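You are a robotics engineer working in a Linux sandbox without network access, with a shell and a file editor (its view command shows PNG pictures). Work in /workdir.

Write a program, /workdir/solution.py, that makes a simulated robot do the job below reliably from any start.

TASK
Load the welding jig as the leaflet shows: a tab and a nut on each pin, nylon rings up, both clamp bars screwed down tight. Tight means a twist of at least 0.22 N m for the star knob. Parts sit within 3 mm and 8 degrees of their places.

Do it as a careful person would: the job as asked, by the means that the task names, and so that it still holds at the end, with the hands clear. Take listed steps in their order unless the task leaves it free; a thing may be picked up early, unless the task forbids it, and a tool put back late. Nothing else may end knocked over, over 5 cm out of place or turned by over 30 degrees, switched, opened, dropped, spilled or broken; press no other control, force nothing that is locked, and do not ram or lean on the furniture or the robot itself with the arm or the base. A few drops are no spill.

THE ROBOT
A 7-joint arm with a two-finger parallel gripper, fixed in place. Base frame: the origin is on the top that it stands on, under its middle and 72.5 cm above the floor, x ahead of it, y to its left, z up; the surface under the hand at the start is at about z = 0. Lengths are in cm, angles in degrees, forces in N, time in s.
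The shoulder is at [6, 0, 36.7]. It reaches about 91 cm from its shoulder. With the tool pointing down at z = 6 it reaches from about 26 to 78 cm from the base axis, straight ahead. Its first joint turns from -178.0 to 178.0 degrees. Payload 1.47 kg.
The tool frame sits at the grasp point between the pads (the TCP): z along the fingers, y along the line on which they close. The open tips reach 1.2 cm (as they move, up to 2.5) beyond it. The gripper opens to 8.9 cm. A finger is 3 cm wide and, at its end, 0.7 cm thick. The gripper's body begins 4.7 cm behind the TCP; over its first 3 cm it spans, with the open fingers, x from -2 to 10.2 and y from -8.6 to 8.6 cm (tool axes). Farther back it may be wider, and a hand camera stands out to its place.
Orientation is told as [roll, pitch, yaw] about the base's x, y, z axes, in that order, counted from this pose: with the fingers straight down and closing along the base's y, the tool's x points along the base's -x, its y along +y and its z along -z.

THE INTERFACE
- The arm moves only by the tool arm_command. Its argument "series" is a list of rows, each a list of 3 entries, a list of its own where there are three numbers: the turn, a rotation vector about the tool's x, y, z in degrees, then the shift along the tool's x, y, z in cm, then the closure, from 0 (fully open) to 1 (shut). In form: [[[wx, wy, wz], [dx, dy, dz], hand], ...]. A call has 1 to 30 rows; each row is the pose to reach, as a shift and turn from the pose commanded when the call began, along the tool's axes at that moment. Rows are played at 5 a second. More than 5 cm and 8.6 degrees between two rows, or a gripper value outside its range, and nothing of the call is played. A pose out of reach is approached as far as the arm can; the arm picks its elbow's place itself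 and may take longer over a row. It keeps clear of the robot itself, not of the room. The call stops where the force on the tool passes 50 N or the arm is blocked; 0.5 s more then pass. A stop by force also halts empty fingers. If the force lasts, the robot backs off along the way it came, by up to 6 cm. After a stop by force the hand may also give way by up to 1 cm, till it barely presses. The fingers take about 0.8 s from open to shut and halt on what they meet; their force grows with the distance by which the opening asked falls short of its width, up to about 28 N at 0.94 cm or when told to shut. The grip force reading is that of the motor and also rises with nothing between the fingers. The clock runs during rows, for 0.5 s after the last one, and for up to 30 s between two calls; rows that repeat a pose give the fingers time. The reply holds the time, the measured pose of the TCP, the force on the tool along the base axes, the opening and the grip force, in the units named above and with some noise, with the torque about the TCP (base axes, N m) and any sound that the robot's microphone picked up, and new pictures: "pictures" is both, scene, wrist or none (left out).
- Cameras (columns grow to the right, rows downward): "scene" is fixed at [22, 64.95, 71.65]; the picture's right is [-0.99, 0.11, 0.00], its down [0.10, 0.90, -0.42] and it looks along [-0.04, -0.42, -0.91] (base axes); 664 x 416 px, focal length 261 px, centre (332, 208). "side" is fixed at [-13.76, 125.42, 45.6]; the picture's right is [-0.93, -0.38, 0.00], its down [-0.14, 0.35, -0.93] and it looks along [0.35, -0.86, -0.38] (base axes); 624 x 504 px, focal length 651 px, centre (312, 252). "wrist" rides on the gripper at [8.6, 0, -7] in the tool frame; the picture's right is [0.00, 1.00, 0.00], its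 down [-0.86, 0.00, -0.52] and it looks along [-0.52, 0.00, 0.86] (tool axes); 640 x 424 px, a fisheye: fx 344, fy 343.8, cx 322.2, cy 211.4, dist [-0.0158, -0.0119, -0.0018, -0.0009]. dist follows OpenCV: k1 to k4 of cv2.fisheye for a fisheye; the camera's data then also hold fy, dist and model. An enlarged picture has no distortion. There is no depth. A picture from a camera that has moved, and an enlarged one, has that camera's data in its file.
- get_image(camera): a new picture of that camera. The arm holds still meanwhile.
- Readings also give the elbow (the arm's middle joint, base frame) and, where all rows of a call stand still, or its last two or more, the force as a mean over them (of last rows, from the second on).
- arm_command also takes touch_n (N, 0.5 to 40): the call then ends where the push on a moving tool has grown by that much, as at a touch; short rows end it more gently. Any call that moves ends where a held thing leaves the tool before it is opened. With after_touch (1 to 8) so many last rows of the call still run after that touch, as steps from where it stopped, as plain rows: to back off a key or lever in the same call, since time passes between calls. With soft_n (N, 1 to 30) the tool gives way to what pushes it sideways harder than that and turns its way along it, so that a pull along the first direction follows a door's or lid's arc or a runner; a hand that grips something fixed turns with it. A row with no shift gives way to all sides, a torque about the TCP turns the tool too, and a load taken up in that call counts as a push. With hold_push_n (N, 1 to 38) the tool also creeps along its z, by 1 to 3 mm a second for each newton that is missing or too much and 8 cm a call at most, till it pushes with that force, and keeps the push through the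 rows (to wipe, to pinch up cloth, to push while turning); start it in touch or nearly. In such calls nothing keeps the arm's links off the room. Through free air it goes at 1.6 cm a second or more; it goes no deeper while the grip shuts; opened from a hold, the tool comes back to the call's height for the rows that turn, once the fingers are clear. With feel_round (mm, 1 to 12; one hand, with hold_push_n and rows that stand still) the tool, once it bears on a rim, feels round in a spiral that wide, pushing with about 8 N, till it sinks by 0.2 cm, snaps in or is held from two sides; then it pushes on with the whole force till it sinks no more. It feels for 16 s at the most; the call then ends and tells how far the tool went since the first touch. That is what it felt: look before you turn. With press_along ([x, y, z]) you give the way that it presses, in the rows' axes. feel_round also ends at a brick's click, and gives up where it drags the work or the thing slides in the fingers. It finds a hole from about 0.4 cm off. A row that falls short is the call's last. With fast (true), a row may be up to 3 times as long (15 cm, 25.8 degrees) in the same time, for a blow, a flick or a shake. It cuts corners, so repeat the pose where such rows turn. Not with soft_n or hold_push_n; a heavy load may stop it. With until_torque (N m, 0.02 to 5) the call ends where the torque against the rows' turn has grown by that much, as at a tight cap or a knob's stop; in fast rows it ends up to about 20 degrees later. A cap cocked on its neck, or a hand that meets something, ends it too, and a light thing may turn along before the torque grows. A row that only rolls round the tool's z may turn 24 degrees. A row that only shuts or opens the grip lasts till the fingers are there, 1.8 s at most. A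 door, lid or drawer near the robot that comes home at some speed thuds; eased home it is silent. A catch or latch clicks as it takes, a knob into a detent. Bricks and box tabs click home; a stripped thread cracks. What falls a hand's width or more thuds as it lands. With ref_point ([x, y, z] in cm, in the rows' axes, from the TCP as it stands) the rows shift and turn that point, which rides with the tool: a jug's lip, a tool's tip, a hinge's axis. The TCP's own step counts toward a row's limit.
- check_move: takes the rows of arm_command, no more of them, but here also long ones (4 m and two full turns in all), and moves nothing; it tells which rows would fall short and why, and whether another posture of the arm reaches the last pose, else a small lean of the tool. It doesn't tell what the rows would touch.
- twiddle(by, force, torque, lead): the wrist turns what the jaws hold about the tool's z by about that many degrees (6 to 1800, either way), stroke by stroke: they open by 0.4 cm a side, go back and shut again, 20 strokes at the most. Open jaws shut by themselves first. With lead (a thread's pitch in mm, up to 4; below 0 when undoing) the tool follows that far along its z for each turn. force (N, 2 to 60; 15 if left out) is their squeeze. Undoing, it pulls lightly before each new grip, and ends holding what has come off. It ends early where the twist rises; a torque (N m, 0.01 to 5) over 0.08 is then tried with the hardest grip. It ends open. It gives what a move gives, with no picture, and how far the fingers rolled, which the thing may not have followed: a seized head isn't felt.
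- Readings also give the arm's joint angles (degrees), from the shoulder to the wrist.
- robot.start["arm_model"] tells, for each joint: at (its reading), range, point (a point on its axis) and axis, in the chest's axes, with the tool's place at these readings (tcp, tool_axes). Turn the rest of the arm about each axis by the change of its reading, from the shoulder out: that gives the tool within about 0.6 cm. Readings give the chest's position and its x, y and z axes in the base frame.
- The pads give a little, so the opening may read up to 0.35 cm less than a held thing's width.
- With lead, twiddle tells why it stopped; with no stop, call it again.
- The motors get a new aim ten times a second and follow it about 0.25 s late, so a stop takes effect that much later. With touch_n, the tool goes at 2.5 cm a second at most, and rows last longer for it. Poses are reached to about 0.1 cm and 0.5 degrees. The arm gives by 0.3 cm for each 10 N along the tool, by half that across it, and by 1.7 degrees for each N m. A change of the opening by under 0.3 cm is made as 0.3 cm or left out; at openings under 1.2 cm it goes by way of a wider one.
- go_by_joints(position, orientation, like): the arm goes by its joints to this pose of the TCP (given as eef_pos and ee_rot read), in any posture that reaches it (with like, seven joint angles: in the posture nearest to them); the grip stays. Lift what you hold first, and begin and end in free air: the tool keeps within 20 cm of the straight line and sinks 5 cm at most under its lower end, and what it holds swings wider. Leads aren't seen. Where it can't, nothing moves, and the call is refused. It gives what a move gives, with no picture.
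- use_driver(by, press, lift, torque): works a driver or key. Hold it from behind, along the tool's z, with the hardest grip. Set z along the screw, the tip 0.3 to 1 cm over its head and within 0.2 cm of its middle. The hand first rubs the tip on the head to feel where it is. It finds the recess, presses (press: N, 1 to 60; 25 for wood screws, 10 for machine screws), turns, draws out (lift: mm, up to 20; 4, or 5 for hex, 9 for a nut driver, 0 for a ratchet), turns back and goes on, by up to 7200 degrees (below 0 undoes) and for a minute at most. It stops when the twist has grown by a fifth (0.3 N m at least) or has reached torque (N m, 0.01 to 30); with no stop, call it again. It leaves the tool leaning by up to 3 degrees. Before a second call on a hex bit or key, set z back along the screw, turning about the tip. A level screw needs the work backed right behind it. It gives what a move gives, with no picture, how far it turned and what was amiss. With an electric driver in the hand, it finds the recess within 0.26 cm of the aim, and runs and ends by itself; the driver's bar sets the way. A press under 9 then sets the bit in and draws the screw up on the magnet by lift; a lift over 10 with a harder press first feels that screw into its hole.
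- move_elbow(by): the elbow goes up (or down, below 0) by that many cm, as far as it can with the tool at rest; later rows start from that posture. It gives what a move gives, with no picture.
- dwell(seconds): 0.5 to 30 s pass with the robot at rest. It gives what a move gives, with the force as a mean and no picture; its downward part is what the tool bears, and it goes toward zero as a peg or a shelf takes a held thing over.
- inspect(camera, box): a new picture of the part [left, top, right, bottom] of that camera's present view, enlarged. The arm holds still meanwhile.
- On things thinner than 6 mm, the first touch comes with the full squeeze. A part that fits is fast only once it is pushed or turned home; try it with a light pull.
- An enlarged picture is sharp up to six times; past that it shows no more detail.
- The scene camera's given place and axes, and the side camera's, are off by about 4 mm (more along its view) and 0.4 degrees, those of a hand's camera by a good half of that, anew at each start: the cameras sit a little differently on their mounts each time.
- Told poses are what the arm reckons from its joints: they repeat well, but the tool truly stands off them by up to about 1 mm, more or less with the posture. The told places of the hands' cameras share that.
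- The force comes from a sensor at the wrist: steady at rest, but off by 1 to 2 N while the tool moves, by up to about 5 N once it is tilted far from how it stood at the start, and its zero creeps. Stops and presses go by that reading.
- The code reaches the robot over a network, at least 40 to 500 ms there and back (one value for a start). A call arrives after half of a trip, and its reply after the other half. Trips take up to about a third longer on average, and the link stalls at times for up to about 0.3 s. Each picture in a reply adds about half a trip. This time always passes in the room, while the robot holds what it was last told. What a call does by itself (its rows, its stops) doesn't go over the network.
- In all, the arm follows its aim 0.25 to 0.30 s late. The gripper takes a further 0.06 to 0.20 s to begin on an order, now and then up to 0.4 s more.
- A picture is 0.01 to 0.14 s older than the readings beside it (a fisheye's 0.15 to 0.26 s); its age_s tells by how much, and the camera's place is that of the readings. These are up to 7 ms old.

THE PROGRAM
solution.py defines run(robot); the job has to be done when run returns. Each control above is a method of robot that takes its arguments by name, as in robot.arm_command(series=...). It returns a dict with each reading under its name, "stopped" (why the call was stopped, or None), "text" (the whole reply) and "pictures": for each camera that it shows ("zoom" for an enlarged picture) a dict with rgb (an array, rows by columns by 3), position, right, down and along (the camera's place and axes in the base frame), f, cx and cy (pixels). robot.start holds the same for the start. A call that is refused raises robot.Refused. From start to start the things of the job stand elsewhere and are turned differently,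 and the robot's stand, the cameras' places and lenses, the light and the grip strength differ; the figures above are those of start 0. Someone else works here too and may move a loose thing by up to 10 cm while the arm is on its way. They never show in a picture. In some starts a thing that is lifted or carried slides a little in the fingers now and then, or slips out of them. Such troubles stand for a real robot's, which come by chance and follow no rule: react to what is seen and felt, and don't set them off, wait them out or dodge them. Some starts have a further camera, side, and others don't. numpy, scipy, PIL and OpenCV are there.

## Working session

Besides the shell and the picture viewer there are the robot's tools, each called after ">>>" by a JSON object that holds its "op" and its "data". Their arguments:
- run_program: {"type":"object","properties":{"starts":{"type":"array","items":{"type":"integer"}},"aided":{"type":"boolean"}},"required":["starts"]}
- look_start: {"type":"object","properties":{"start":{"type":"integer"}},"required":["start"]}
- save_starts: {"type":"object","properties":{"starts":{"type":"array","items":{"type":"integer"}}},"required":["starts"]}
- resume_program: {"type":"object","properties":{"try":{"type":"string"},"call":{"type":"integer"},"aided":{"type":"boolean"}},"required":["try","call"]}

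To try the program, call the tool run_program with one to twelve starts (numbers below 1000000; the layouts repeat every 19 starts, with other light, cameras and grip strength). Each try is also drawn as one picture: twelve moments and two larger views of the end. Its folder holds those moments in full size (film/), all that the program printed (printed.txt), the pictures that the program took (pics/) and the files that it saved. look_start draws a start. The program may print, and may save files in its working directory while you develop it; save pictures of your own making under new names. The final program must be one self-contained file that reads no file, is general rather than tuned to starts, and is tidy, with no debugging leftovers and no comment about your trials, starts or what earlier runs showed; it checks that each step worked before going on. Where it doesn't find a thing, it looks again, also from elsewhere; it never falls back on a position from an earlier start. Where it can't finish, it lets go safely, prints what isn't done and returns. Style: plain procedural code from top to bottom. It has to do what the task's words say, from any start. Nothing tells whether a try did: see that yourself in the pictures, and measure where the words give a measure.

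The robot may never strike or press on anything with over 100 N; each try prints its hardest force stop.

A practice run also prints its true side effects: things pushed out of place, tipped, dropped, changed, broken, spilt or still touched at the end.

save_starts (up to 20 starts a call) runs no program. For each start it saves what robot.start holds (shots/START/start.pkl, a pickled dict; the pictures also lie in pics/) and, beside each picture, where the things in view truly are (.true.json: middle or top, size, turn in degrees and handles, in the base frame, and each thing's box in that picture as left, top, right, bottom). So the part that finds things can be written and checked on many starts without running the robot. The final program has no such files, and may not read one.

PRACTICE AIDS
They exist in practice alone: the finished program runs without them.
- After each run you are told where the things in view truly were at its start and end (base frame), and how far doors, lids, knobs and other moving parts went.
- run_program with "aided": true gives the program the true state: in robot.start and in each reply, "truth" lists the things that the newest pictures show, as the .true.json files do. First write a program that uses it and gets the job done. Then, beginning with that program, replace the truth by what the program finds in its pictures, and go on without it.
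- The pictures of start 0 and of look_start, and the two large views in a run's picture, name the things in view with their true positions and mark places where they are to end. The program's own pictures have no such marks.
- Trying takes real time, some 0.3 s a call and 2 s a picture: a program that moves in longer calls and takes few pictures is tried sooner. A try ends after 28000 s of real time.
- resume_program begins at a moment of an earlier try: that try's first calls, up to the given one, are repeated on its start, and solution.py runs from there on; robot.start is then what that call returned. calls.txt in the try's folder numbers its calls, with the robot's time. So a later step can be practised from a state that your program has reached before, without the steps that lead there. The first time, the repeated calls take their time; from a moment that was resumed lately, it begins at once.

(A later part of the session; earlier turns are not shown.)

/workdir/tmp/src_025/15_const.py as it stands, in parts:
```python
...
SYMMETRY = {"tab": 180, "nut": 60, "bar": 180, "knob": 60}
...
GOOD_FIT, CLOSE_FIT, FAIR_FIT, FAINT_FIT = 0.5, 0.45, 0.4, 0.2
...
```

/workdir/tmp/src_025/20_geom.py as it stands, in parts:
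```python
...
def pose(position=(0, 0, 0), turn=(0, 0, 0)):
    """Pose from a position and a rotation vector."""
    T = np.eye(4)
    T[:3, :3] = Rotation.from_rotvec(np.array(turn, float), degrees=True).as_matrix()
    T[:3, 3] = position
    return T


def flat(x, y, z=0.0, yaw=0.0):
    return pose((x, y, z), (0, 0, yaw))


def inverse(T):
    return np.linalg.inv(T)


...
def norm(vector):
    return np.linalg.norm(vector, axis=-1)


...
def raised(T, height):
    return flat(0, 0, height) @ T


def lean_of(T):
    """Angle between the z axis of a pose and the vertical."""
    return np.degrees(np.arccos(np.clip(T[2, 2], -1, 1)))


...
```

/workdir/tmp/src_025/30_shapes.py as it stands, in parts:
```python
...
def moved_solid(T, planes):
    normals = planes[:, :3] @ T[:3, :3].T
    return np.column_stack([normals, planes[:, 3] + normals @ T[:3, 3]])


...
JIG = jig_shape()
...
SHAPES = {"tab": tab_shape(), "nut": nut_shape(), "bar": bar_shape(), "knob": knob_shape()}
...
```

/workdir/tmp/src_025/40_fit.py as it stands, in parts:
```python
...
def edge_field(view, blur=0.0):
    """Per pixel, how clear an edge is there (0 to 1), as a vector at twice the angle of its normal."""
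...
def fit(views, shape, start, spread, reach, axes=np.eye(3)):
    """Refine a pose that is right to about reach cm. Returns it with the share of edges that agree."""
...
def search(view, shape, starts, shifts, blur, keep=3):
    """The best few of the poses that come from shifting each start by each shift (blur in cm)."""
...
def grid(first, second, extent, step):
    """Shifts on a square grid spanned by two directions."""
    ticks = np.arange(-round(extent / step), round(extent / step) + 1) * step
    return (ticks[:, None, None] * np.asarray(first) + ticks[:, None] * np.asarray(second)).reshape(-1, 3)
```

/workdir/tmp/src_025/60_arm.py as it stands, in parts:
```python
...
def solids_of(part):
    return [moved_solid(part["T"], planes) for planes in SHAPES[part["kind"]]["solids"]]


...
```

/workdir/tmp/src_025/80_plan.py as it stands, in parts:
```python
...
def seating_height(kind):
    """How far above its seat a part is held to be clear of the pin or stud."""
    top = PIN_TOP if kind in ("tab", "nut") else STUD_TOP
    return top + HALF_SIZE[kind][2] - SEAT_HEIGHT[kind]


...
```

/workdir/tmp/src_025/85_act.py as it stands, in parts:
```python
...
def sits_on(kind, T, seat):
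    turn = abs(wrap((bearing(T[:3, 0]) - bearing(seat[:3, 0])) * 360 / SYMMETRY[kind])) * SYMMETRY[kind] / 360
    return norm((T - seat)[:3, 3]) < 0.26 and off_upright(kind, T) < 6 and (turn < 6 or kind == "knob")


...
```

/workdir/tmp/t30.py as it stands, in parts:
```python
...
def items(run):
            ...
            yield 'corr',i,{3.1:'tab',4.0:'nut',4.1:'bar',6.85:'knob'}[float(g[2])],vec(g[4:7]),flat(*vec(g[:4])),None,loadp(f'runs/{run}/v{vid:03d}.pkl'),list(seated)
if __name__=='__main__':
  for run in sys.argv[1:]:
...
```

```bash
cd /workdir && cat > tmp/t31.py <<'EOF'
import sys
src=open('tmp/t30.py').read().split("if __name__")[0]; exec(src)
def corr(view,J,seat,blocks):
    view=dict(view,blocks=view['blocks']+blocks); here=flat(*seat[:3,3])
    starts=[J]+search(view,JIG,[J],grid((1,0,0),(0,1,0),0.36,0.04),0.04)
    fits=[fit([view],JIG,s,[0.08,0.08,0.04,0,0,0.02],0.15) for s in starts]
    T,q=fits[-1] if fits[-1][1]>fits[0][1]+0.05 else fits[0]
    return pose((T@inverse(J)@here)[:3,3]-seat[:3,3]) if q>0.4 else np.eye(4)
def judge(view,kind,seat,mode):
    shape=SHAPES[kind]
    turns = range(0, 60, 5) if SYMMETRY[kind] == 60 else range(-8, 9, 2)
    starts=[seat @ flat(0, 0, 0, turn) for turn in turns]
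    heights = np.arange(-1, 2.4, 0.06)[:, None] * (0, 0, 1)
    likely = search(view, shape, starts, heights, 0.06)
    if mode: likely+=search(view,shape,starts,grid((1,0,0),(0,1,0),0.18,0.06),0.06)
    fits = [fit([view], shape, T, [0.08, 0.08, 0.3, 2, 2, 4], 0.15) for T in likely]
    needed = max([FAIR_FIT] + [quality - 0.06 for _, quality in fits])
    s=[(q,T) for T,q in fits if q>needed and sits_on(kind,T,seat)]
    b=max(fits,key=lambda e:e[1],default=(seat,0))
    return bool(s),np.round((b[0]-seat)[:3,3],2).tolist(),round(lean_of(b[0]),1),round(b[1],2)
from collections import Counter
C=Counter()
for run in sys.argv[1:]:
    shift=np.eye(4)
    for what,i,kind,old,seat,ok,view,seated in items(run):
        J=view['jig']
        if what=='corr':
            held={'kind':kind,'T':raised(seat,seating_height(kind)+1.3)}
            shift=corr(view,J,seat,[pl for p in seated+[held] for pl in solids_of(p)]); continue
        edge_field(view)
        others=[p for p in seated if not(p['kind']==kind and norm(p['T'][:2,3]-seat[:2,3])<1)]
        v=dict(view,blocks=view['blocks']+[moved_solid(J,p) for p in JIG['solids']]+[pl for p in others for pl in solids_of(p)])
        tight=kind=='knob' and seat[2,3]<6.5
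        tests={'true':(kind,seat),'0.6 high':(kind,raised(seat,-0.6))}
        if kind=='tab': tests['no nut']=('nut',raised(seat,0.9))
        if kind=='bar': tests['no knob']=('knob',raised(seat,2.75))
        for name,(k,s) in tests.items():
            r=[judge(v,k,s,0),judge(v,k,shift@s,0),judge(v,k,shift@s,1)]
            for m,x in enumerate(r): C[name,m,x[0]]+=1
            if any(x[0]!=(name=='true') for x in r): print(run,i,kind,name,ok,r,flush=True)
print(sorted(C.items()))
EOF
(timeout 560 python3 tmp/t31.py 025_start48 025_start52 025_start50 025_start49 018_start31 > tmp/o1.txt 2>&1 &  timeout 560 python3 tmp/t31.py 025_start51 025_start53 025_start54 025_start55 025_start56 > tmp/o2.txt 2>&1; wait); sed 's/np.float64//g' tmp/o1.txt tmp/o2.txt | cut -c1-260
```

```text
025_start48 360 nut true False [(False, [-0.02, -0.08, -0.47], (2.2), 0.37), (True, [-0.01, -0.02, -0.11], (1.1), 0.81), (True, [-0.01, -0.02, -0.11], (1.1), 0.81)]
025_start48 536 nut true False [(False, [0.11, -0.09, -0.1], (7.1), 0.64), (True, [-0.11, -0.02, -0.12], (1.0), 0.79), (True, [-0.11, -0.02, -0.12], (1.0), 0.79)]
025_start48 769 knob true False [(False, [-0.02, -0.01, -0.03], (0.3), 0.27), (True, [-0.05, 0.06, -0.06], (1.6), 0.72), (True, [-0.05, 0.06, -0.06], (1.6), 0.72)]
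025_start52 652 nut true False [(False, [0.0, 0.03, -0.53], (1.6), 0.43), (True, [0.0, 0.02, -0.04], (0.0), 0.77), (True, [0.0, 0.02, -0.04], (0.0), 0.77)]
025_start52 652 nut 0.6 high False [(True, [-0.01, -0.01, -0.01], (2.1), 0.46), (False, [0.0, 0.02, 0.56], (0.1), 0.77), (False, [-0.01, 0.01, 0.5], (0.3), 0.78)]
018_start31 673 nut true False [(False, [-0.11, -0.02, -0.52], (5.3), 0.45), (True, [-0.05, -0.04, -0.15], (1.3), 0.78), (True, [-0.05, -0.04, -0.15], (1.3), 0.78)]
[(('0.6 high', 0, False), 64), (('0.6 high', 0, True), 1), (('0.6 high', 1, False), 65), (('0.6 high', 2, False), 65), (('no knob', 0, False), 10), (('no knob', 1, False), 10), (('no knob', 2, False), 10), (('no nut', 0, False), 20), (('no nut', 1, False), 20)
[(('0.6 high', 0, False), 70), (('0.6 high', 1, False), 70), (('0.6 high', 2, False), 70), (('no knob', 0, False), 10), (('no knob', 1, False), 10), (('no knob', 2, False), 10), (('no nut', 0, False), 20), (('no nut', 1, False), 20), (('no nut', 2, False), 20)
```

```bash
cd /workdir && grep -l "no room" runs/*/log.txt; for f in $(grep -l "no room" runs/02*/log.txt); do n=$(grep -n "no room" $f | head -1 | cut -d: -f1); sed -n "$((n-5)),$((n+8))p" $f | cut -c1-330; echo; done
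```

```text
runs/016_start14/log.txt
runs/025_start53/log.txt
    > travel [26.59 30.52 13.08 | az 146.0 lean 0.0] ([26.59 30.52 9.08 | az 146.0 lean 0.0])
      . t668 [26.61 30.48 13.09 | az 146.3 lean 0.3] w5.02 F [-0.4, 0.3, -0.5] M [-0.06, -0.07, 0.02] J [37, 4, 17, 150, -3, 24, -88]  g0
    < travel  => True 
    . t671 [26.61 30.50 9.11 | az 146.3 lean 0.3] w5.02 F [-0.2, 0.4, -0.2] M [-0.08, -0.05, 0.04] J [39, 13, 14, 149, -10, 17, -82]  g0
    . t713 [26.53 30.50 8.92 | az -34.7 lean 0.5] w5.21 F [-0.4, 0.1, -0.6] M [-0.02, -0.07, 0.03] J [60, 13, -3, 150, 4, 16, 87]  g0 KEY fingers rolled: 720.0 KEY strokes: 5
    . t744 [26.62 30.53 8.89 | az -161.1 lean 0.1] w3.56 F [-0.6, 0.3, 0.1] M [-0.05, -0.1, 0.02] J [125, 31, -60, 145, 58, 32, 175] the arm has no room for the strokes g28 KEY fingers rolled: 101.0 KEY strokes: 8
    . t746 [26.62 30.52 8.88 | az -161.1 lean 0.1] w8.88 F [-0.6, 0.3, -0.5] M [-0.06, -0.11, 0.02] J [125, 31, -60, 145, 58, 32, 175]  g0
    . t747 [26.59 30.53 9.00 | az -161.1 lean 0.1] w8.88 F [-0.6, 0.2, -0.5] M [-0.05, -0.11, 0.02] J [125, 31, -61, 145, 58, 32, 175]  g0 KEY out of reach, approached as far as the arm can: row 1 (row 1: the arm would meet the robot's body; short by 1.2 cm and 0.0 degrees)
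  < screw_down  => False 
  > screw_down <knob [26.59 30.51 6.66 | az -90.4 lean 0.7]>
    > straighten_arm 
      ! check 16 would fall short: row 1, 2, 3, 4, 5, 6, 7, 8, 9, 10, 11, 12, 13, 14, 15, 16 (row 1: the arm would meet the robot's body; short by 2.7 cm and 0.0 degrees; another posture of the arm reaches the last pose)
      ! check 24 would fall short: row 1, 2, 3, 4, 5, 6, 7, 8, 9, 10, 11, 12, 13, 14, 15, 16, 17, 18, 19, 20, 21, 22, 23, 24 (row 1: the arm would meet the robot's body; short by 2.8 cm and 0.0 degrees; another posture of the arm reaches the last pose)
      ! check 22 would fall short: row 1, 2, 3, 4, 5, 6, 7, 8, 9, 10, 11, 12, 13, 14, 15, 16, 17, 18, 19, 20, 21, 22 (row 1: the arm would meet the robot's body; short by 2.5 cm and 0.0 degrees; another posture of the arm reaches the last pose)
```

```bash
cd /workdir && sed -n 186,275p runs/025_start52/log.txt | cut -c1-190 | grep -v "view\|still_held"
```

```text
    - plan_grasp <tab [5.92 23.74 2.30 | az 88.3 lean 0.0]> [31.17 24.61 3.10 | az 90.0 lean 0.0] => {tool: [5.93 24.09 4.31 | az 88.3 lean 10.0], cost: 10.12, width: 4.00, grip: [0.00 -0.00
    . t119 [5.93 24.12 8.36 | az 88.2 lean 10.0] w5.57 F [-0.4, -0.3, -0.2] M [0.03, -0.06, 0.0] J [15, 5, 69, 165, -14, 22, 11]  g0
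    . t121 [5.93 24.09 6.34 | az 88.2 lean 10.0] w5.57 F [-0.5, -0.3, 0.1] M [0.05, -0.08, 0.01] J [30, 13, 49, 163, -34, 20, 26]  g0
    . t122 [5.89 24.14 4.33 | az 88.1 lean 10.0] w5.57 F [-0.3, -0.5, -0.2] M [0.06, -0.05, 0.01] J [41, 19, 36, 161, -48, 18, 36]  g0
    . t124 [5.89 24.13 4.33 | az 88.1 lean 9.9] w4.00 F [-0.5, -0.4, 0.0] M [0.08, -0.05, 0.02] J [41, 19, 36, 161, -48, 18, 36]  g28
    . t127 [6.00 25.06 8.40 | az 88.1 lean 10.0] w4.00 F [-0.6, -0.6, -1.4] M [0.08, -0.09, 0.01] J [21, 7, 63, 163, -18, 24, 15]  g28
  < pick  => True 
  > put_on_seat [31.17 24.61 3.10 | az 90.0 lean 0.0]
    > travel [31.21 24.22 8.63 | az -90.2 lean 9.9] ([31.21 24.22 5.13 | az -90.2 lean 9.9])
      . t133 [28.03 24.43 15.98 | az -67.8 lean 9.6] w4.00 F [-0.3, -0.4, -1.3] M [0.05, -0.04, -0.01] J [-14, -17, 63, 157, 45, 34, 77]  g28
      . t136 [31.20 24.27 8.60 | az -89.9 lean 10.1] w4.00 F [-0.6, -0.1, -0.7] M [0.01, -0.08, -0.01] J [-4, 15, 39, 158, -12, 4, 135]  g28
    < travel  => True 
    - check_grip  => True 
      grip change [-0.17  0.06 -0.  ] [ 0.23 -0.06  0.63]
    - jig_correction [31.17 24.61 3.10 | az 90.0 lean 0.0] => [-0.03 -0.01 0.05 | az 0.0 lean 0.0] 
    > lower_on_seat [31.14 24.54 3.15 | az -90.0 lean 0.0]
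      > home_in [31.25 23.98 5.15 | az -89.5 lean 9.9] (3.10, 2.80, 2.55)
        . t137 [31.26 24.05 8.20 | az -89.4 lean 9.6] w4.00 F [-0.5, -0.4, -1.0] M [0.06, -0.08, -0.01] J [-2, 15, 36, 157, -13, 4, 136]  g28
        . t138 [31.22 23.95 7.96 | az -89.5 lean 10.1] w4.00 F [-0.8, -0.4, -1.2] M [0.06, -0.11, -0.01] J [-3, 16, 37, 157, -13, 4, 135]  g28
        . t140 [31.30 24.00 7.76 | az -89.5 lean 9.6] w4.00 F [-0.6, 0.0, -1.4] M [0.0, -0.09, -0.02] J [1, 16, 33, 157, -14, 3, 136]  g28
      < home_in  => 0.05 
      . t144 [31.25 24.03 5.67 | az -89.4 lean 9.6] w4.00 F [-0.2, 0.4, -1.0] M [0.04, -0.02, 0.0] J [11, 20, 22, 156, -16, 0, 138] stopped in row 20: the force on the tool changed by as muc
    < lower_on_seat  => 0.52 
    . t146 [31.31 23.99 8.63 | az -89.6 lean 10.1] w4.00 F [-0.4, -0.3, -0.8] M [0.04, -0.04, -0.01] J [-5, 15, 40, 158, -11, 5, 134]  g28
    > travel [31.28 24.05 8.60 | az -89.5 lean 9.9] ([31.28 24.05 5.10 | az -89.5 lean 9.9])
      . t147 [31.30 24.00 8.61 | az -89.6 lean 10.1] w4.00 F [-0.5, -0.3, -0.7] M [0.03, -0.07, -0.01] J [-5, 15, 40, 158, -11, 5, 134]  g28
    < travel  => True 
    - check_grip  => True 
      grip change [ 0.03 -0.01 -0.01] [0.15 0.03 0.04]
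    - jig_correction [31.17 24.61 3.10 | az 90.0 lean 0.0] => [-0.02 -0.02 0.05 | az 0.0 lean 0.0] 
    > lower_on_seat [31.15 24.53 3.15 | az -90.0 lean 0.0]
      > home_in [31.26 24.01 5.15 | az -89.5 lean 9.9] (3.10, 2.80, 2.55)
        . t148 [31.29 24.01 8.20 | az -89.6 lean 10.1] w4.00 F [-0.6, -0.4, -0.8] M [0.05, -0.08, -0.01] J [-3, 16, 37, 158, -12, 4, 135]  g28
        . t149 [31.22 24.00 7.97 | az -89.7 lean 9.7] w4.00 F [-0.1, -0.4, -0.9] M [0.06, -0.01, 0.0] J [-2, 16, 36, 157, -13, 4, 135]  g28
        . t150 [31.24 24.01 7.68 | az -89.1 lean 10.1] w4.00 F [-0.3, -0.3, -0.6] M [0.03, -0.05, 0.0] J [0, 17, 34, 157, -14, 3, 135]  g28
      < home_in  => 0.02 
      . t155 [31.30 24.04 5.61 | az -89.6 lean 10.1] w4.00 F [-0.3, 1.0, 0.0] M [-0.01, -0.09, -0.02] J [9, 21, 24, 156, -15, -1, 136] stopped in row 20: the force on the tool changed by as 
    < lower_on_seat  => 0.46 
    . t157 [31.24 24.02 8.66 | az -89.6 lean 10.1] w4.00 F [-0.4, -0.5, -1.4] M [0.08, -0.05, -0.02] J [-5, 15, 40, 158, -10, 5, 133]  g28
    > travel [31.28 24.08 8.60 | az -89.5 lean 9.9] ([31.28 24.08 5.10 | az -89.5 lean 9.9])
      . t158 [31.24 24.04 8.63 | az -89.6 lean 9.6] w4.00 F [-0.4, -0.4, -1.0] M [0.06, -0.06, -0.01] J [-4, 14, 39, 158, -11, 5, 134]  g28
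    < travel  => True 
    - check_grip  => True 
      grip change [0.02 0.   0.01] [0.05 0.15 0.03]
    - jig_correction [31.17 24.61 3.10 | az 90.0 lean 0.0] => [-0.02 -0.02 0.03 | az 0.0 lean 0.0] 
    > lower_on_seat [31.15 24.53 3.13 | az -90.0 lean 0.0]
      > home_in [31.27 24.01 5.14 | az -89.4 lean 10.0] (3.10, 2.80, 2.55)
        . t160 [31.26 24.03 8.23 | az -89.6 lean 9.6] w4.00 F [-0.3, -0.1, -1.4] M [0.02, -0.04, 0.0] J [-1, 15, 36, 157, -12, 4, 135]  g28
        . t160 [31.26 24.00 7.95 | az -89.1 lean 10.3] w4.00 F [0.0, -0.8, -1.0] M [0.1, 0.0, 0.01] J [-3, 16, 37, 157, -12, 4, 133]  g28
        . t162 [31.24 23.99 7.71 | az -89.5 lean 10.3] w4.00 F [-0.5, -0.4, -0.8] M [0.04, -0.07, -0.01] J [0, 16, 34, 158, -12, 2, 134]  g28
      < home_in  => 0.04 
      . t166 [31.28 24.02 5.63 | az -89.5 lean 9.8] w4.00 F [-0.1, -0.3, 0.2] M [0.04, 0.0, 0.0] J [10, 21, 23, 156, -14, 0, 136] stopped in row 20: the force on the tool changed by as much 
    < lower_on_seat  => 0.49 
    . t168 [31.29 24.00 8.61 | az -89.5 lean 9.8] w4.00 F [-0.3, 0.0, -1.0] M [-0.01, -0.05, -0.01] J [-3, 14, 39, 158, -9, 5, 133]  g28
    > travel [31.28 24.09 8.61 | az -89.4 lean 10.0] ([31.28 24.09 5.11 | az -89.4 lean 10.0])
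      . t169 [31.33 24.04 8.65 | az -89.6 lean 10.4] w4.00 F [-0.1, -0.4, -1.1] M [0.05, -0.02, 0.0] J [-5, 15, 41, 158, -8, 5, 131]  g28
    < travel  => True 
    - check_grip  => True 
      grip change [-0.02  0.02 -0.  ] [-0.01 -0.02  0.  ]
    - jig_correction [31.17 24.61 3.10 | az 90.0 lean 0.0] => [-0.04 -0.00 0.06 | az 0.0 lean 0.0] 
    > lower_on_seat [31.13 24.55 3.16 | az -90.0 lean 0.0]
      > home_in [31.26 24.01 5.16 | az -89.4 lean 10.0] (3.10, 2.80, 2.55)
        . t171 [31.28 23.96 8.22 | az -89.6 lean 9.8] w4.00 F [-0.2, -0.3, -0.8] M [0.03, -0.04, 0.0] J [-2, 15, 37, 157, -10, 5, 133]  g28
        . t172 [31.27 24.07 7.99 | az -89.5 lean 10.3] w4.00 F [-0.3, -0.7, -1.1] M [0.1, -0.04, 0.0] J [-1, 16, 35, 158, -10, 3, 133]  g28
        . t173 [31.28 23.98 7.67 | az -89.0 lean 9.8] w4.00 F [-0.3, -0.4, -0.9] M [0.06, -0.04, -0.01] J [1, 16, 33, 157, -11, 3, 133]  g28
      < home_in  => 0.04 
      . t177 [31.22 24.02 5.67 | az -89.5 lean 9.7] w4.00 F [-0.7, -0.3, -1.0] M [0.04, -0.1, -0.02] J [10, 20, 24, 156, -13, 0, 135] stopped in row 21: the force on the tool changed by as m
    < lower_on_seat  => 0.51 
    . t179 [31.25 23.99 8.64 | az -89.6 lean 10.2] w4.00 F [-0.4, -0.4, -1.3] M [0.06, -0.04, -0.02] J [-5, 15, 41, 158, -8, 5, 131]  g28
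  < put_on_seat  => False (2.3s)
  > set_down [31.17 24.61 3.10 | az 90.0 lean 0.0]
    - plan_grasp <tab [38.17 12.11 0.30 | az 20.0 lean 0.0]> [31.17 24.61 3.10 | az 90.0 lean 0.0] 50 => {tool: [38.17 12.11 2.51 | az 20.0 lean 0.0], cost: 16.03, width: 4.00, grip: [-0.00 
    > travel [38.63 12.40 6.61 | az 20.6 lean 10.0] ([38.63 12.40 2.61 | az 20.6 lean 10.0])
      . t184 [38.59 12.38 6.50 | az 20.4 lean 10.0] w4.00 F [-0.4, 0.0, -0.7] M [0.01, -0.08, 0.0] J [-36, 32, 50, 141, -46, 37, 33]  g28
    < travel  => True 
    . t186 [38.64 12.38 4.00 | az 20.8 lean 10.0] w4.00 F [-0.8, -0.4, -1.1] M [0.06, -0.11, 0.0] J [-32, 37, 46, 139, -52, 35, 37]  g28
```

```bash
cd /workdir && sed -n 510,600p runs/025_start52/log.txt | grep -v "view\|still_held\|^ *\. t" | cut -c1-420
```

```text
  - check_seated <nut [31.17 24.67 4.00 | az 60.0 lean 0.2]> [31.17 24.61 4.00 | az 0.0 lean 0.0] => True 
< fill  => <nut [31.16 24.69 3.99 | az -0.3 lean 0.1]> (1.3s)
> fill nut [40.17 24.61 4.00 | az 0.0 lean 0.0]
  > pick <nut [71.22 18.97 0.60 | az -3.9 lean 0.0]> [40.17 24.61 4.00 | az 0.0 lean 0.0]
    - plan_grasp <nut [71.22 18.97 0.60 | az -3.9 lean 0.0]> [40.17 24.61 4.00 | az 0.0 lean 0.0] => {tool: [71.22 18.97 2.65 | az -3.9 lean 0.0], cost: 3.36, width: 1.64, grip: [0.00 0.00 2.05 | az 0.0 lean 0.0], square: True, spread: 1.64, opening: 3.24, hover: [71.22 18.97 6.65 | az -3.9 lean 0.0], exit: ([71.22 18.97 2.65 | az -3.9 lean 0.0], [71.22 18.97 6.65 | az -3.9 lean 0.0]), direct: True} 
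    > travel [71.22 18.97 6.65 | az -3.9 lean 0.0] ([71.22 18.97 2.65 | az -3.9 lean 0.0], [71.22 18.97 2.65 | az -3.9 lean 0.0], [71.22 18.97 6.65 | az -3.9 lean 0.0])
    < travel  => True 
    - look_again <nut [71.22 18.97 0.60 | az -3.9 lean 0.0]> => True 
    - plan_grasp <nut [71.39 19.23 0.60 | az -3.2 lean 0.0]> [40.17 24.61 4.00 | az 0.0 lean 0.0] => {tool: [71.39 19.23 2.65 | az -3.2 lean 0.0], cost: 1.20, width: 1.64, grip: [0.00 -0.00 2.05 | az -0.0 lean 0.0], square: True, spread: 1.64, opening: 3.24, hover: [71.39 19.23 6.65 | az -3.2 lean 0.0], exit: ([71.39 19.23 2.65 | az -3.2 lean 0.0], [71.39 19.23 6.65 | az -3.2 lean 0.0]), direct: True} 
  < pick  => True 
  > put_on_seat [40.17 24.61 4.00 | az 0.0 lean 0.0]
  < put_on_seat  => False 
  > set_down [40.17 24.61 4.00 | az 0.0 lean 0.0]
    - plan_grasp <nut [60.67 22.12 0.60 | az 22.4 lean 0.0]> [40.17 24.61 4.00 | az 0.0 lean 0.0] 50 => {tool: [60.67 22.12 2.65 | az 22.4 lean 0.0], cost: 1.22, width: 1.64, grip: [0.00 0.00 2.05 | az -0.0 lean 0.0], square: True, spread: 1.64, opening: 3.24, hover: [60.67 22.12 6.65 | az 22.4 lean 0.0], exit: ([60.67 22.12 2.65 | az 22.4 lean 0.0], [60.67 22.12 6.65 | az 22.4 lean 0.0]), direct: True} 
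    > travel [60.70 22.10 6.61 | az 22.0 lean 0.0] ([60.70 22.10 2.61 | az 22.0 lean 0.0])
    < travel  => True 
  < set_down  => True 
  > pick <nut [60.71 22.15 0.60 | az 22.5 lean 0.0]> [40.17 24.61 4.00 | az 0.0 lean 0.0]
    - plan_grasp <nut [60.71 22.15 0.60 | az 22.5 lean 0.0]> [40.17 24.61 4.00 | az 0.0 lean 0.0] => {tool: [60.71 22.15 2.65 | az 22.5 lean 0.0], cost: 0.05, width: 1.64, grip: [0.00 -0.00 2.05 | az -0.0 lean 0.0], square: True, spread: 1.64, opening: 3.24, hover: [60.71 22.15 6.65 | az 22.5 lean 0.0], exit: ([60.71 22.15 2.65 | az 22.5 lean 0.0], [60.71 22.15 6.65 | az 22.5 lean 0.0]), direct: True} 
    > travel [60.71 22.15 6.65 | az 22.5 lean 0.0] ([60.71 22.15 2.65 | az 22.5 lean 0.0], [60.71 22.15 2.65 | az 22.5 lean 0.0], [60.71 22.15 6.65 | az 22.5 lean 0.0])
    < travel  => True 
    - look_again <nut [60.71 22.15 0.60 | az 22.5 lean 0.0]> => True 
    - plan_grasp <nut [60.68 22.16 0.60 | az 22.2 lean 0.0]> [40.17 24.61 4.00 | az 0.0 lean 0.0] => {tool: [60.68 22.16 2.65 | az 22.2 lean 0.0], cost: 0.02, width: 1.64, grip: [0.00 0.00 2.05 | az -0.0 lean 0.0], square: True, spread: 1.64, opening: 3.24, hover: [60.68 22.16 6.65 | az 22.2 lean 0.0], exit: ([60.68 22.16 2.65 | az 22.2 lean 0.0], [60.68 22.16 6.65 | az 22.2 lean 0.0]), direct: True} 
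  < pick  => True 
  > put_on_seat [40.17 24.61 4.00 | az 0.0 lean 0.0]
  < put_on_seat  => False 
  > set_down [40.17 24.61 4.00 | az 0.0 lean 0.0]
    - plan_grasp <nut [60.67 22.12 0.60 | az 22.2 lean 0.0]> [40.17 24.61 4.00 | az 0.0 lean 0.0] 50 => {tool: [60.67 22.12 2.65 | az 22.2 lean 0.0], cost: 0.01, width: 1.64, grip: [0.00 -0.00 2.05 | az 0.0 lean 0.0], square: True, spread: 1.64, opening: 3.24, hover: [60.67 22.12 6.65 | az 22.2 lean 0.0], exit: ([60.67 22.12 2.65 | az 22.2 lean 0.0], [60.67 22.12 6.65 | az 22.2 lean 0.0]), direct: True} 
    > travel [60.62 22.09 6.59 | az 22.0 lean 0.0] ([60.62 22.09 2.59 | az 22.0 lean 0.0])
    < travel  => True 
  < set_down  => True 
  > pick <nut [60.72 22.11 0.60 | az 22.2 lean 0.0]> [40.17 24.61 4.00 | az 0.0 lean 0.0]
    - plan_grasp <nut [60.72 22.11 0.60 | az 22.2 lean 0.0]> [40.17 24.61 4.00 | az 0.0 lean 0.0] => {tool: [60.72 22.11 2.65 | az 22.2 lean 0.0], cost: 0.03, width: 1.64, grip: [0.00 0.00 2.05 | az 0.0 lean 0.0], square: True, spread: 1.64, opening: 3.24, hover: [60.72 22.11 6.65 | az 22.2 lean 0.0], exit: ([60.72 22.11 2.65 | az 22.2 lean 0.0], [60.72 22.11 6.65 | az 22.2 lean 0.0]), direct: True} 
    > travel [60.72 22.11 6.65 | az 22.2 lean 0.0] ([60.72 22.11 2.65 | az 22.2 lean 0.0], [60.72 22.11 2.65 | az 22.2 lean 0.0], [60.72 22.11 6.65 | az 22.2 lean 0.0])
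    < travel  => True 
    - look_again <nut [60.72 22.11 0.60 | az 22.2 lean 0.0]> => True 
    - plan_grasp <nut [60.70 22.14 0.60 | az 22.3 lean 0.0]> [40.17 24.61 4.00 | az 0.0 lean 0.0] => {tool: [60.70 22.14 2.65 | az 22.3 lean 0.0], cost: 0.02, width: 1.64, grip: [0.00 -0.00 2.05 | az 0.0 lean 0.0], square: True, spread: 1.64, opening: 3.24, hover: [60.70 22.14 6.65 | az 22.3 lean 0.0], exit: ([60.70 22.14 2.65 | az 22.3 lean 0.0], [60.70 22.14 6.65 | az 22.3 lean 0.0]), direct: True} 
  < pick  => True 
  > put_on_seat [40.17 24.61 4.00 | az 0.0 lean 0.0]
    > travel [40.15 24.65 8.95 | az -0.2 lean 0.4] ([40.15 24.65 6.05 | az -0.2 lean 0.4])
    < travel  => True 
    - check_grip  => True 
      grip change [-0.04 -0.11  0.08] [0.14 0.03 0.17]
    - jig_correction [40.17 24.61 4.00 | az 0.0 lean 0.0] => [0.04 0.08 0.03 | az 0.0 lean 0.0] 
    > lower_on_seat [40.20 24.70 4.03 | az 0.0 lean 0.0]
      > home_in [40.23 24.62 6.16 | az -0.0 lean 0.3] (2.50, 2.20, 1.95)
```

```bash
cd /workdir && grep -n "fingers rolled" runs/016_start14/log.txt runs/025_start53/log.txt runs/025_start49/log.txt runs/025_start52/log.txt | sed -E 's/ F \[.*J \[/ J [/; s/runs.//; s/.log.txt//' | cut -c1-220; n=$(grep -n "no room" runs/025_start53/log.txt | head -1 | cut -d: -f1); sed -n "$((n+9)),$((n+30))p" runs/025_start53/log.txt | sed -E 's/ M \[[^]]*\]//' | cut -c1-220
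```

```text
016_start14:579:    . t462 [27.61 26.57 8.84 | az 29.8 lean 1.0] w5.21 J [13, 12, 32, 153, -20, 17, 35]  g0 KEY fingers rolled: 720.0 KEY strokes: 6
016_start14:580:    . t518 [27.59 26.58 8.62 | az -169.5 lean 0.7] w3.57 J [126, 32, -65, 148, 63, 33, 175] the arm has no room for the strokes g28 KEY fingers rolled: 532.0 KEY strokes: 11
016_start14:624:    . t591 [27.54 26.55 8.38 | az 10.3 lean 0.8] w5.21 J [59, 11, -7, 155, 8, 13, 33]  g0 KEY fingers rolled: 720.0 KEY strokes: 5
016_start14:625:    . t621 [27.59 26.58 8.40 | az -170.8 lean 0.2] w3.57 J [125, 32, -64, 149, 64, 32, 176] the arm has no room for the strokes g28 KEY fingers rolled: 160.0 KEY strokes: 8
016_start14:669:    . t666 [27.42 26.65 8.42 | az 141.8 lean 0.2] w5.21 J [57, 11, -5, 154, 4, 14, -94] the twist at the wrist rose to the torque asked for g0 KEY fingers rolled: 85.0 KEY strokes: 3
016_start14:722:    . t741 [44.58 26.53 8.89 | az -140.0 lean 0.5] w5.21 J [71, 31, -34, 126, 35, 31, 149]  g0 KEY fingers rolled: 720.0 KEY strokes: 5
016_start14:723:    . t792 [44.56 26.59 8.67 | az -140.1 lean 0.4] w5.21 J [64, 29, -28, 127, 29, 28, 153]  g0 KEY fingers rolled: 720.0 KEY strokes: 5
016_start14:724:    . t843 [44.53 26.55 8.51 | az -140.2 lean 0.0] w5.21 J [62, 29, -26, 127, 26, 28, 155]  g0 KEY fingers rolled: 720.0 KEY strokes: 5
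016_start14:725:    . t865 [44.53 26.54 8.54 | az 13.8 lean 0.1] w5.21 J [30, 25, 4, 128, -4, 25, 23] the twist at the wrist rose to the torque asked for g0 KEY fingers rolled: 10.0 KEY strokes: 2
025_start53:609:    . t506 [26.50 47.55 8.95 | az -23.3 lean 0.7] w5.21 J [75, 32, -8, 116, 9, 32, 83]  g0 KEY fingers rolled: 720.0 KEY strokes: 5
025_start53:610:    . t557 [26.54 47.50 8.69 | az -23.7 lean 0.7] w5.21 J [68, 31, -1, 117, 3, 30, 87]  g0 KEY fingers rolled: 720.0 KEY strokes: 6
025_start53:611:    . t612 [26.56 47.48 8.49 | az -23.8 lean 0.9] w5.21 J [66, 32, 0, 117, 1, 30, 88]  g0 KEY fingers rolled: 720.0 KEY strokes: 6
025_start53:612:    . t625 [26.54 47.52 8.47 | az -58.2 lean 0.7] w5.21 J [73, 32, -6, 117, 8, 30, 118] the twist at the wrist rose to the torque asked for g0 KEY fingers rolled: 20.0 KEY strokes: 2
025_start53:673:    . t713 [26.53 30.50 8.92 | az -34.7 lean 0.5] w5.21 J [60, 13, -3, 150, 4, 16, 87]  g0 KEY fingers rolled: 720.0 KEY strokes: 5
025_start53:674:    . t744 [26.62 30.53 8.89 | az -161.1 lean 0.1] w3.56 J [125, 31, -60, 145, 58, 32, 175] the arm has no room for the strokes g28 KEY fingers rolled: 101.0 KEY strokes: 8
025_start53:698:    . t813 [26.56 30.53 8.67 | az -34.5 lean 0.6] w5.21 J [68, 14, -10, 149, 9, 17, 83]  g0 KEY fingers rolled: 720.0 KEY strokes: 5
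025_start53:699:    . t871 [26.60 30.56 8.47 | az 10.2 lean 1.1] w5.21 J [49, 14, 6, 148, -4, 18, 49] the twist at the wrist rose to the torque asked for g0 KEY fingers rolled: 660.0 KEY strokes: 7
025_start49:722:    . t766 [47.41 -21.58 8.99 | az -118.2 lean 0.6] w5.19 J [-1, 27, -24, 128, 24, 28, 72]  g0 KEY fingers rolled: 720.0 KEY strokes: 5
025_start49:723:    . t818 [47.35 -21.64 8.76 | az -118.5 lean 1.5] w5.19 J [0, 28, -25, 129, 28, 26, 69]  g0 KEY fingers rolled: 720.0 KEY strokes: 6
025_start49:724:    . t870 [47.36 -21.54 8.49 | az -118.6 lean 1.7] w5.19 J [1, 28, -26, 129, 29, 26, 69]  g0 KEY fingers rolled: 720.0 KEY strokes: 6
025_start49:725:    . t884 [47.39 -21.54 8.45 | az -146.7 lean 1.9] w5.19 J [6, 30, -31, 128, 35, 27, 93] the twist at the wrist rose to the torque asked for g0 KEY fingers rolled: 11.0 KEY strokes: 2
025_start49:779:    . t981 [30.41 -21.54 8.94 | az -131.5 lean 0.4] w5.19 J [-7, 9, -29, 158, 19, 14, 75]  g0 KEY fingers rolled: 720.0 KEY strokes: 5
025_start49:780:    . t1034 [30.40 -21.51 8.87 | az -133.1 lean 1.2] w5.19 J [-3, 9, -32, 158, 25, 13, 73]  g0 KEY fingers rolled: 720.0 KEY strokes: 6
025_start49:781:    . t1088 [30.37 -21.46 9.10 | az -134.6 lean 1.1] w5.26 J [1, 9, -37, 158, 26, 14, 73]  g0 KEY fingers rolled: 720.0 KEY strokes: 6
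025_start49:782:    . t1101 [30.41 -21.56 9.15 | az -162.6 lean 0.9] w5.15 J [7, 10, -42, 157, 29, 15, 99] the twist at the wrist rose to the torque asked for g0 KEY fingers rolled: 10.0 KEY strokes: 2
025_start52:839:    . t671 [27.29 26.52 8.82 | az -38.5 lean 0.4] w5.20 J [61, 10, -8, 155, 4, 15, 87]  g0 KEY fingers rolled: 720.0 KEY strokes: 5
025_start52:840:    . t723 [27.28 26.58 8.61 | az -39.0 lean 0.6] w5.20 J [59, 10, -6, 154, 2, 15, 88]  g0 KEY fingers rolled: 720.0 KEY strokes: 6
025_start52:841:    . t776 [27.33 26.51 8.35 | az -39.2 lean 1.5] w5.20 J [61, 11, -8, 154, 2, 15, 89]  g0 KEY fingers rolled: 720.0 KEY strokes: 6
025_start52:842:    . t789 [27.31 26.52 8.33 | az -65.1 lean 1.6] w5.20 J [65, 11, -12, 154, 5, 15, 113] the twist at the wrist rose to the torque asked for g0 KEY fingers rolled: 10.0 KEY strokes: 2
025_start52:903:    . t872 [44.28 26.55 8.63 | az -56.0 lean 0.2] w5.20 J [48, 26, -12, 129, 12, 25, 81]  g0 KEY fingers rolled: 720.0 KEY strokes: 5
025_start52:904:    . t924 [44.17 26.63 8.33 | az -55.8 lean 0.5] w5.20 J [50, 26, -14, 129, 14, 25, 80]  g0 KEY fingers rolled: 720.0 KEY strokes: 6
025_start52:905:    . t977 [44.30 26.61 8.04 | az -56.0 lean 0.7] w5.20 J [49, 26, -13, 129, 14, 24, 80]  g0 KEY fingers rolled: 720.0 KEY strokes: 6
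025_start52:906:    . t990 [44.25 26.55 8.05 | az -81.3 lean 0.9] w5.20 J [54, 27, -18, 129, 19, 24, 102] the twist at the wrist rose to the torque asked for g0 KEY fingers rolled: 10.0 KEY strokes: 2
      . t749 [26.59 30.53 8.99 | az -161.1 lean 0.1] w5.02 F [-0.5, 0.2, -0.5] J [125, 31, -61, 145, 58, 32, 175]  g0 KEY out of reach, approached as far as the arm can: row 1 (row 1: the arm would meet the robot's body;
      . t751 [33.09 40.88 24.43 | az -174.9 lean 34.9] w5.02 F [-0.7, 0.3, -0.4] J [120, 0, -56, 145, 57, 0, 176]  g0
      . t752 [37.21 49.37 37.13 | az 179.4 lean 50.0] w5.02 F [-0.6, 0.3, -0.6] J [117, 0, -53, 129, 59, 0, 174]  g0
      . t754 [37.37 50.03 38.10 | az -127.4 lean 50.0] w5.02 F [-0.8, 0.8, -0.7] J [114, 0, -51, 129, 48, 0, 139]  g0
      . t755 [37.37 50.60 38.85 | az -65.5 lean 50.0] w5.02 F [-0.9, 0.3, -0.8] J [112, 0, -50, 130, 33, 0, 106]  g0
      . t757 [37.13 51.22 39.41 | az -30.7 lean 49.9] w5.02 F [-0.7, 0.3, -0.5] J [109, 0, -48, 130, 21, 0, 71]  g0
      . t758 [36.75 51.78 39.79 | az 2.2 lean 49.9] w5.02 F [-0.5, 0.4, -0.3] J [107, 0, -47, 129, 10, 0, 35]  g0
      . t760 [36.14 52.11 39.86 | az 60.1 lean 50.2] w5.02 F [-0.7, 0.4, -0.5] J [105, 0, -45, 130, -1, 0, 0]  g0
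      . t762 [32.58 46.01 36.11 | az 60.0 lean 25.2] w5.02 F [-0.6, 0.5, -0.4] J [57, -5, 2, 126, 0, 33, 0]  g0
      . t763 [27.01 36.34 35.92 | az 59.9 lean 0.4] w5.02 F [-0.6, 0.3, -0.5] J [56, -10, 2, 123, 0, 67, 0]  g0
    < straighten_arm  => True 
    > travel [26.59 30.52 12.89 | az 146.0 lean 0.0] ([26.59 30.52 8.89 | az 146.0 lean 0.0])
      . t767 [26.46 30.40 12.93 | az 146.1 lean 0.4] w5.02 F [-0.6, 0.3, -0.2] J [57, 4, -1, 150, 0, 25, -90]  g0
    < travel  => True 
    . t770 [26.53 30.40 8.91 | az 146.2 lean 0.4] w5.02 F [-0.7, 0.2, -0.6] J [60, 13, -3, 149, 3, 17, -92]  g0
    . t813 [26.56 30.53 8.67 | az -34.5 lean 0.6] w5.21 F [-0.9, 0.3, -0.3] J [68, 14, -10, 149, 9, 17, 83]  g0 KEY fingers rolled: 720.0 KEY strokes: 5
    . t871 [26.60 30.56 8.47 | az 10.2 lean 1.1] w5.21 F [-0.9, 0.2, 0.0] J [49, 14, 6, 148, -4, 18, 49] the twist at the wrist rose to the torque asked for g0 KEY fingers rolled: 660.0 KEY strokes: 7
    . t873 [26.60 30.56 8.46 | az 10.2 lean 1.1] w8.88 F [-0.9, 0.2, -0.1] J [49, 14, 6, 148, -5, 18, 49]  g0
    . t874 [26.60 30.55 12.50 | az 10.2 lean 1.1] w8.88 F [-0.9, 0.3, -0.4] J [48, 6, 7, 149, -2, 25, 47]  g0
  < screw_down  => True 
  * view74 f1285
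  - check_seated <knob [26.59 30.51 6.24 | az -90.4 lean 0.7]> [26.61 30.53 6.15 | az -90.0 lean 0.0] => True 
```

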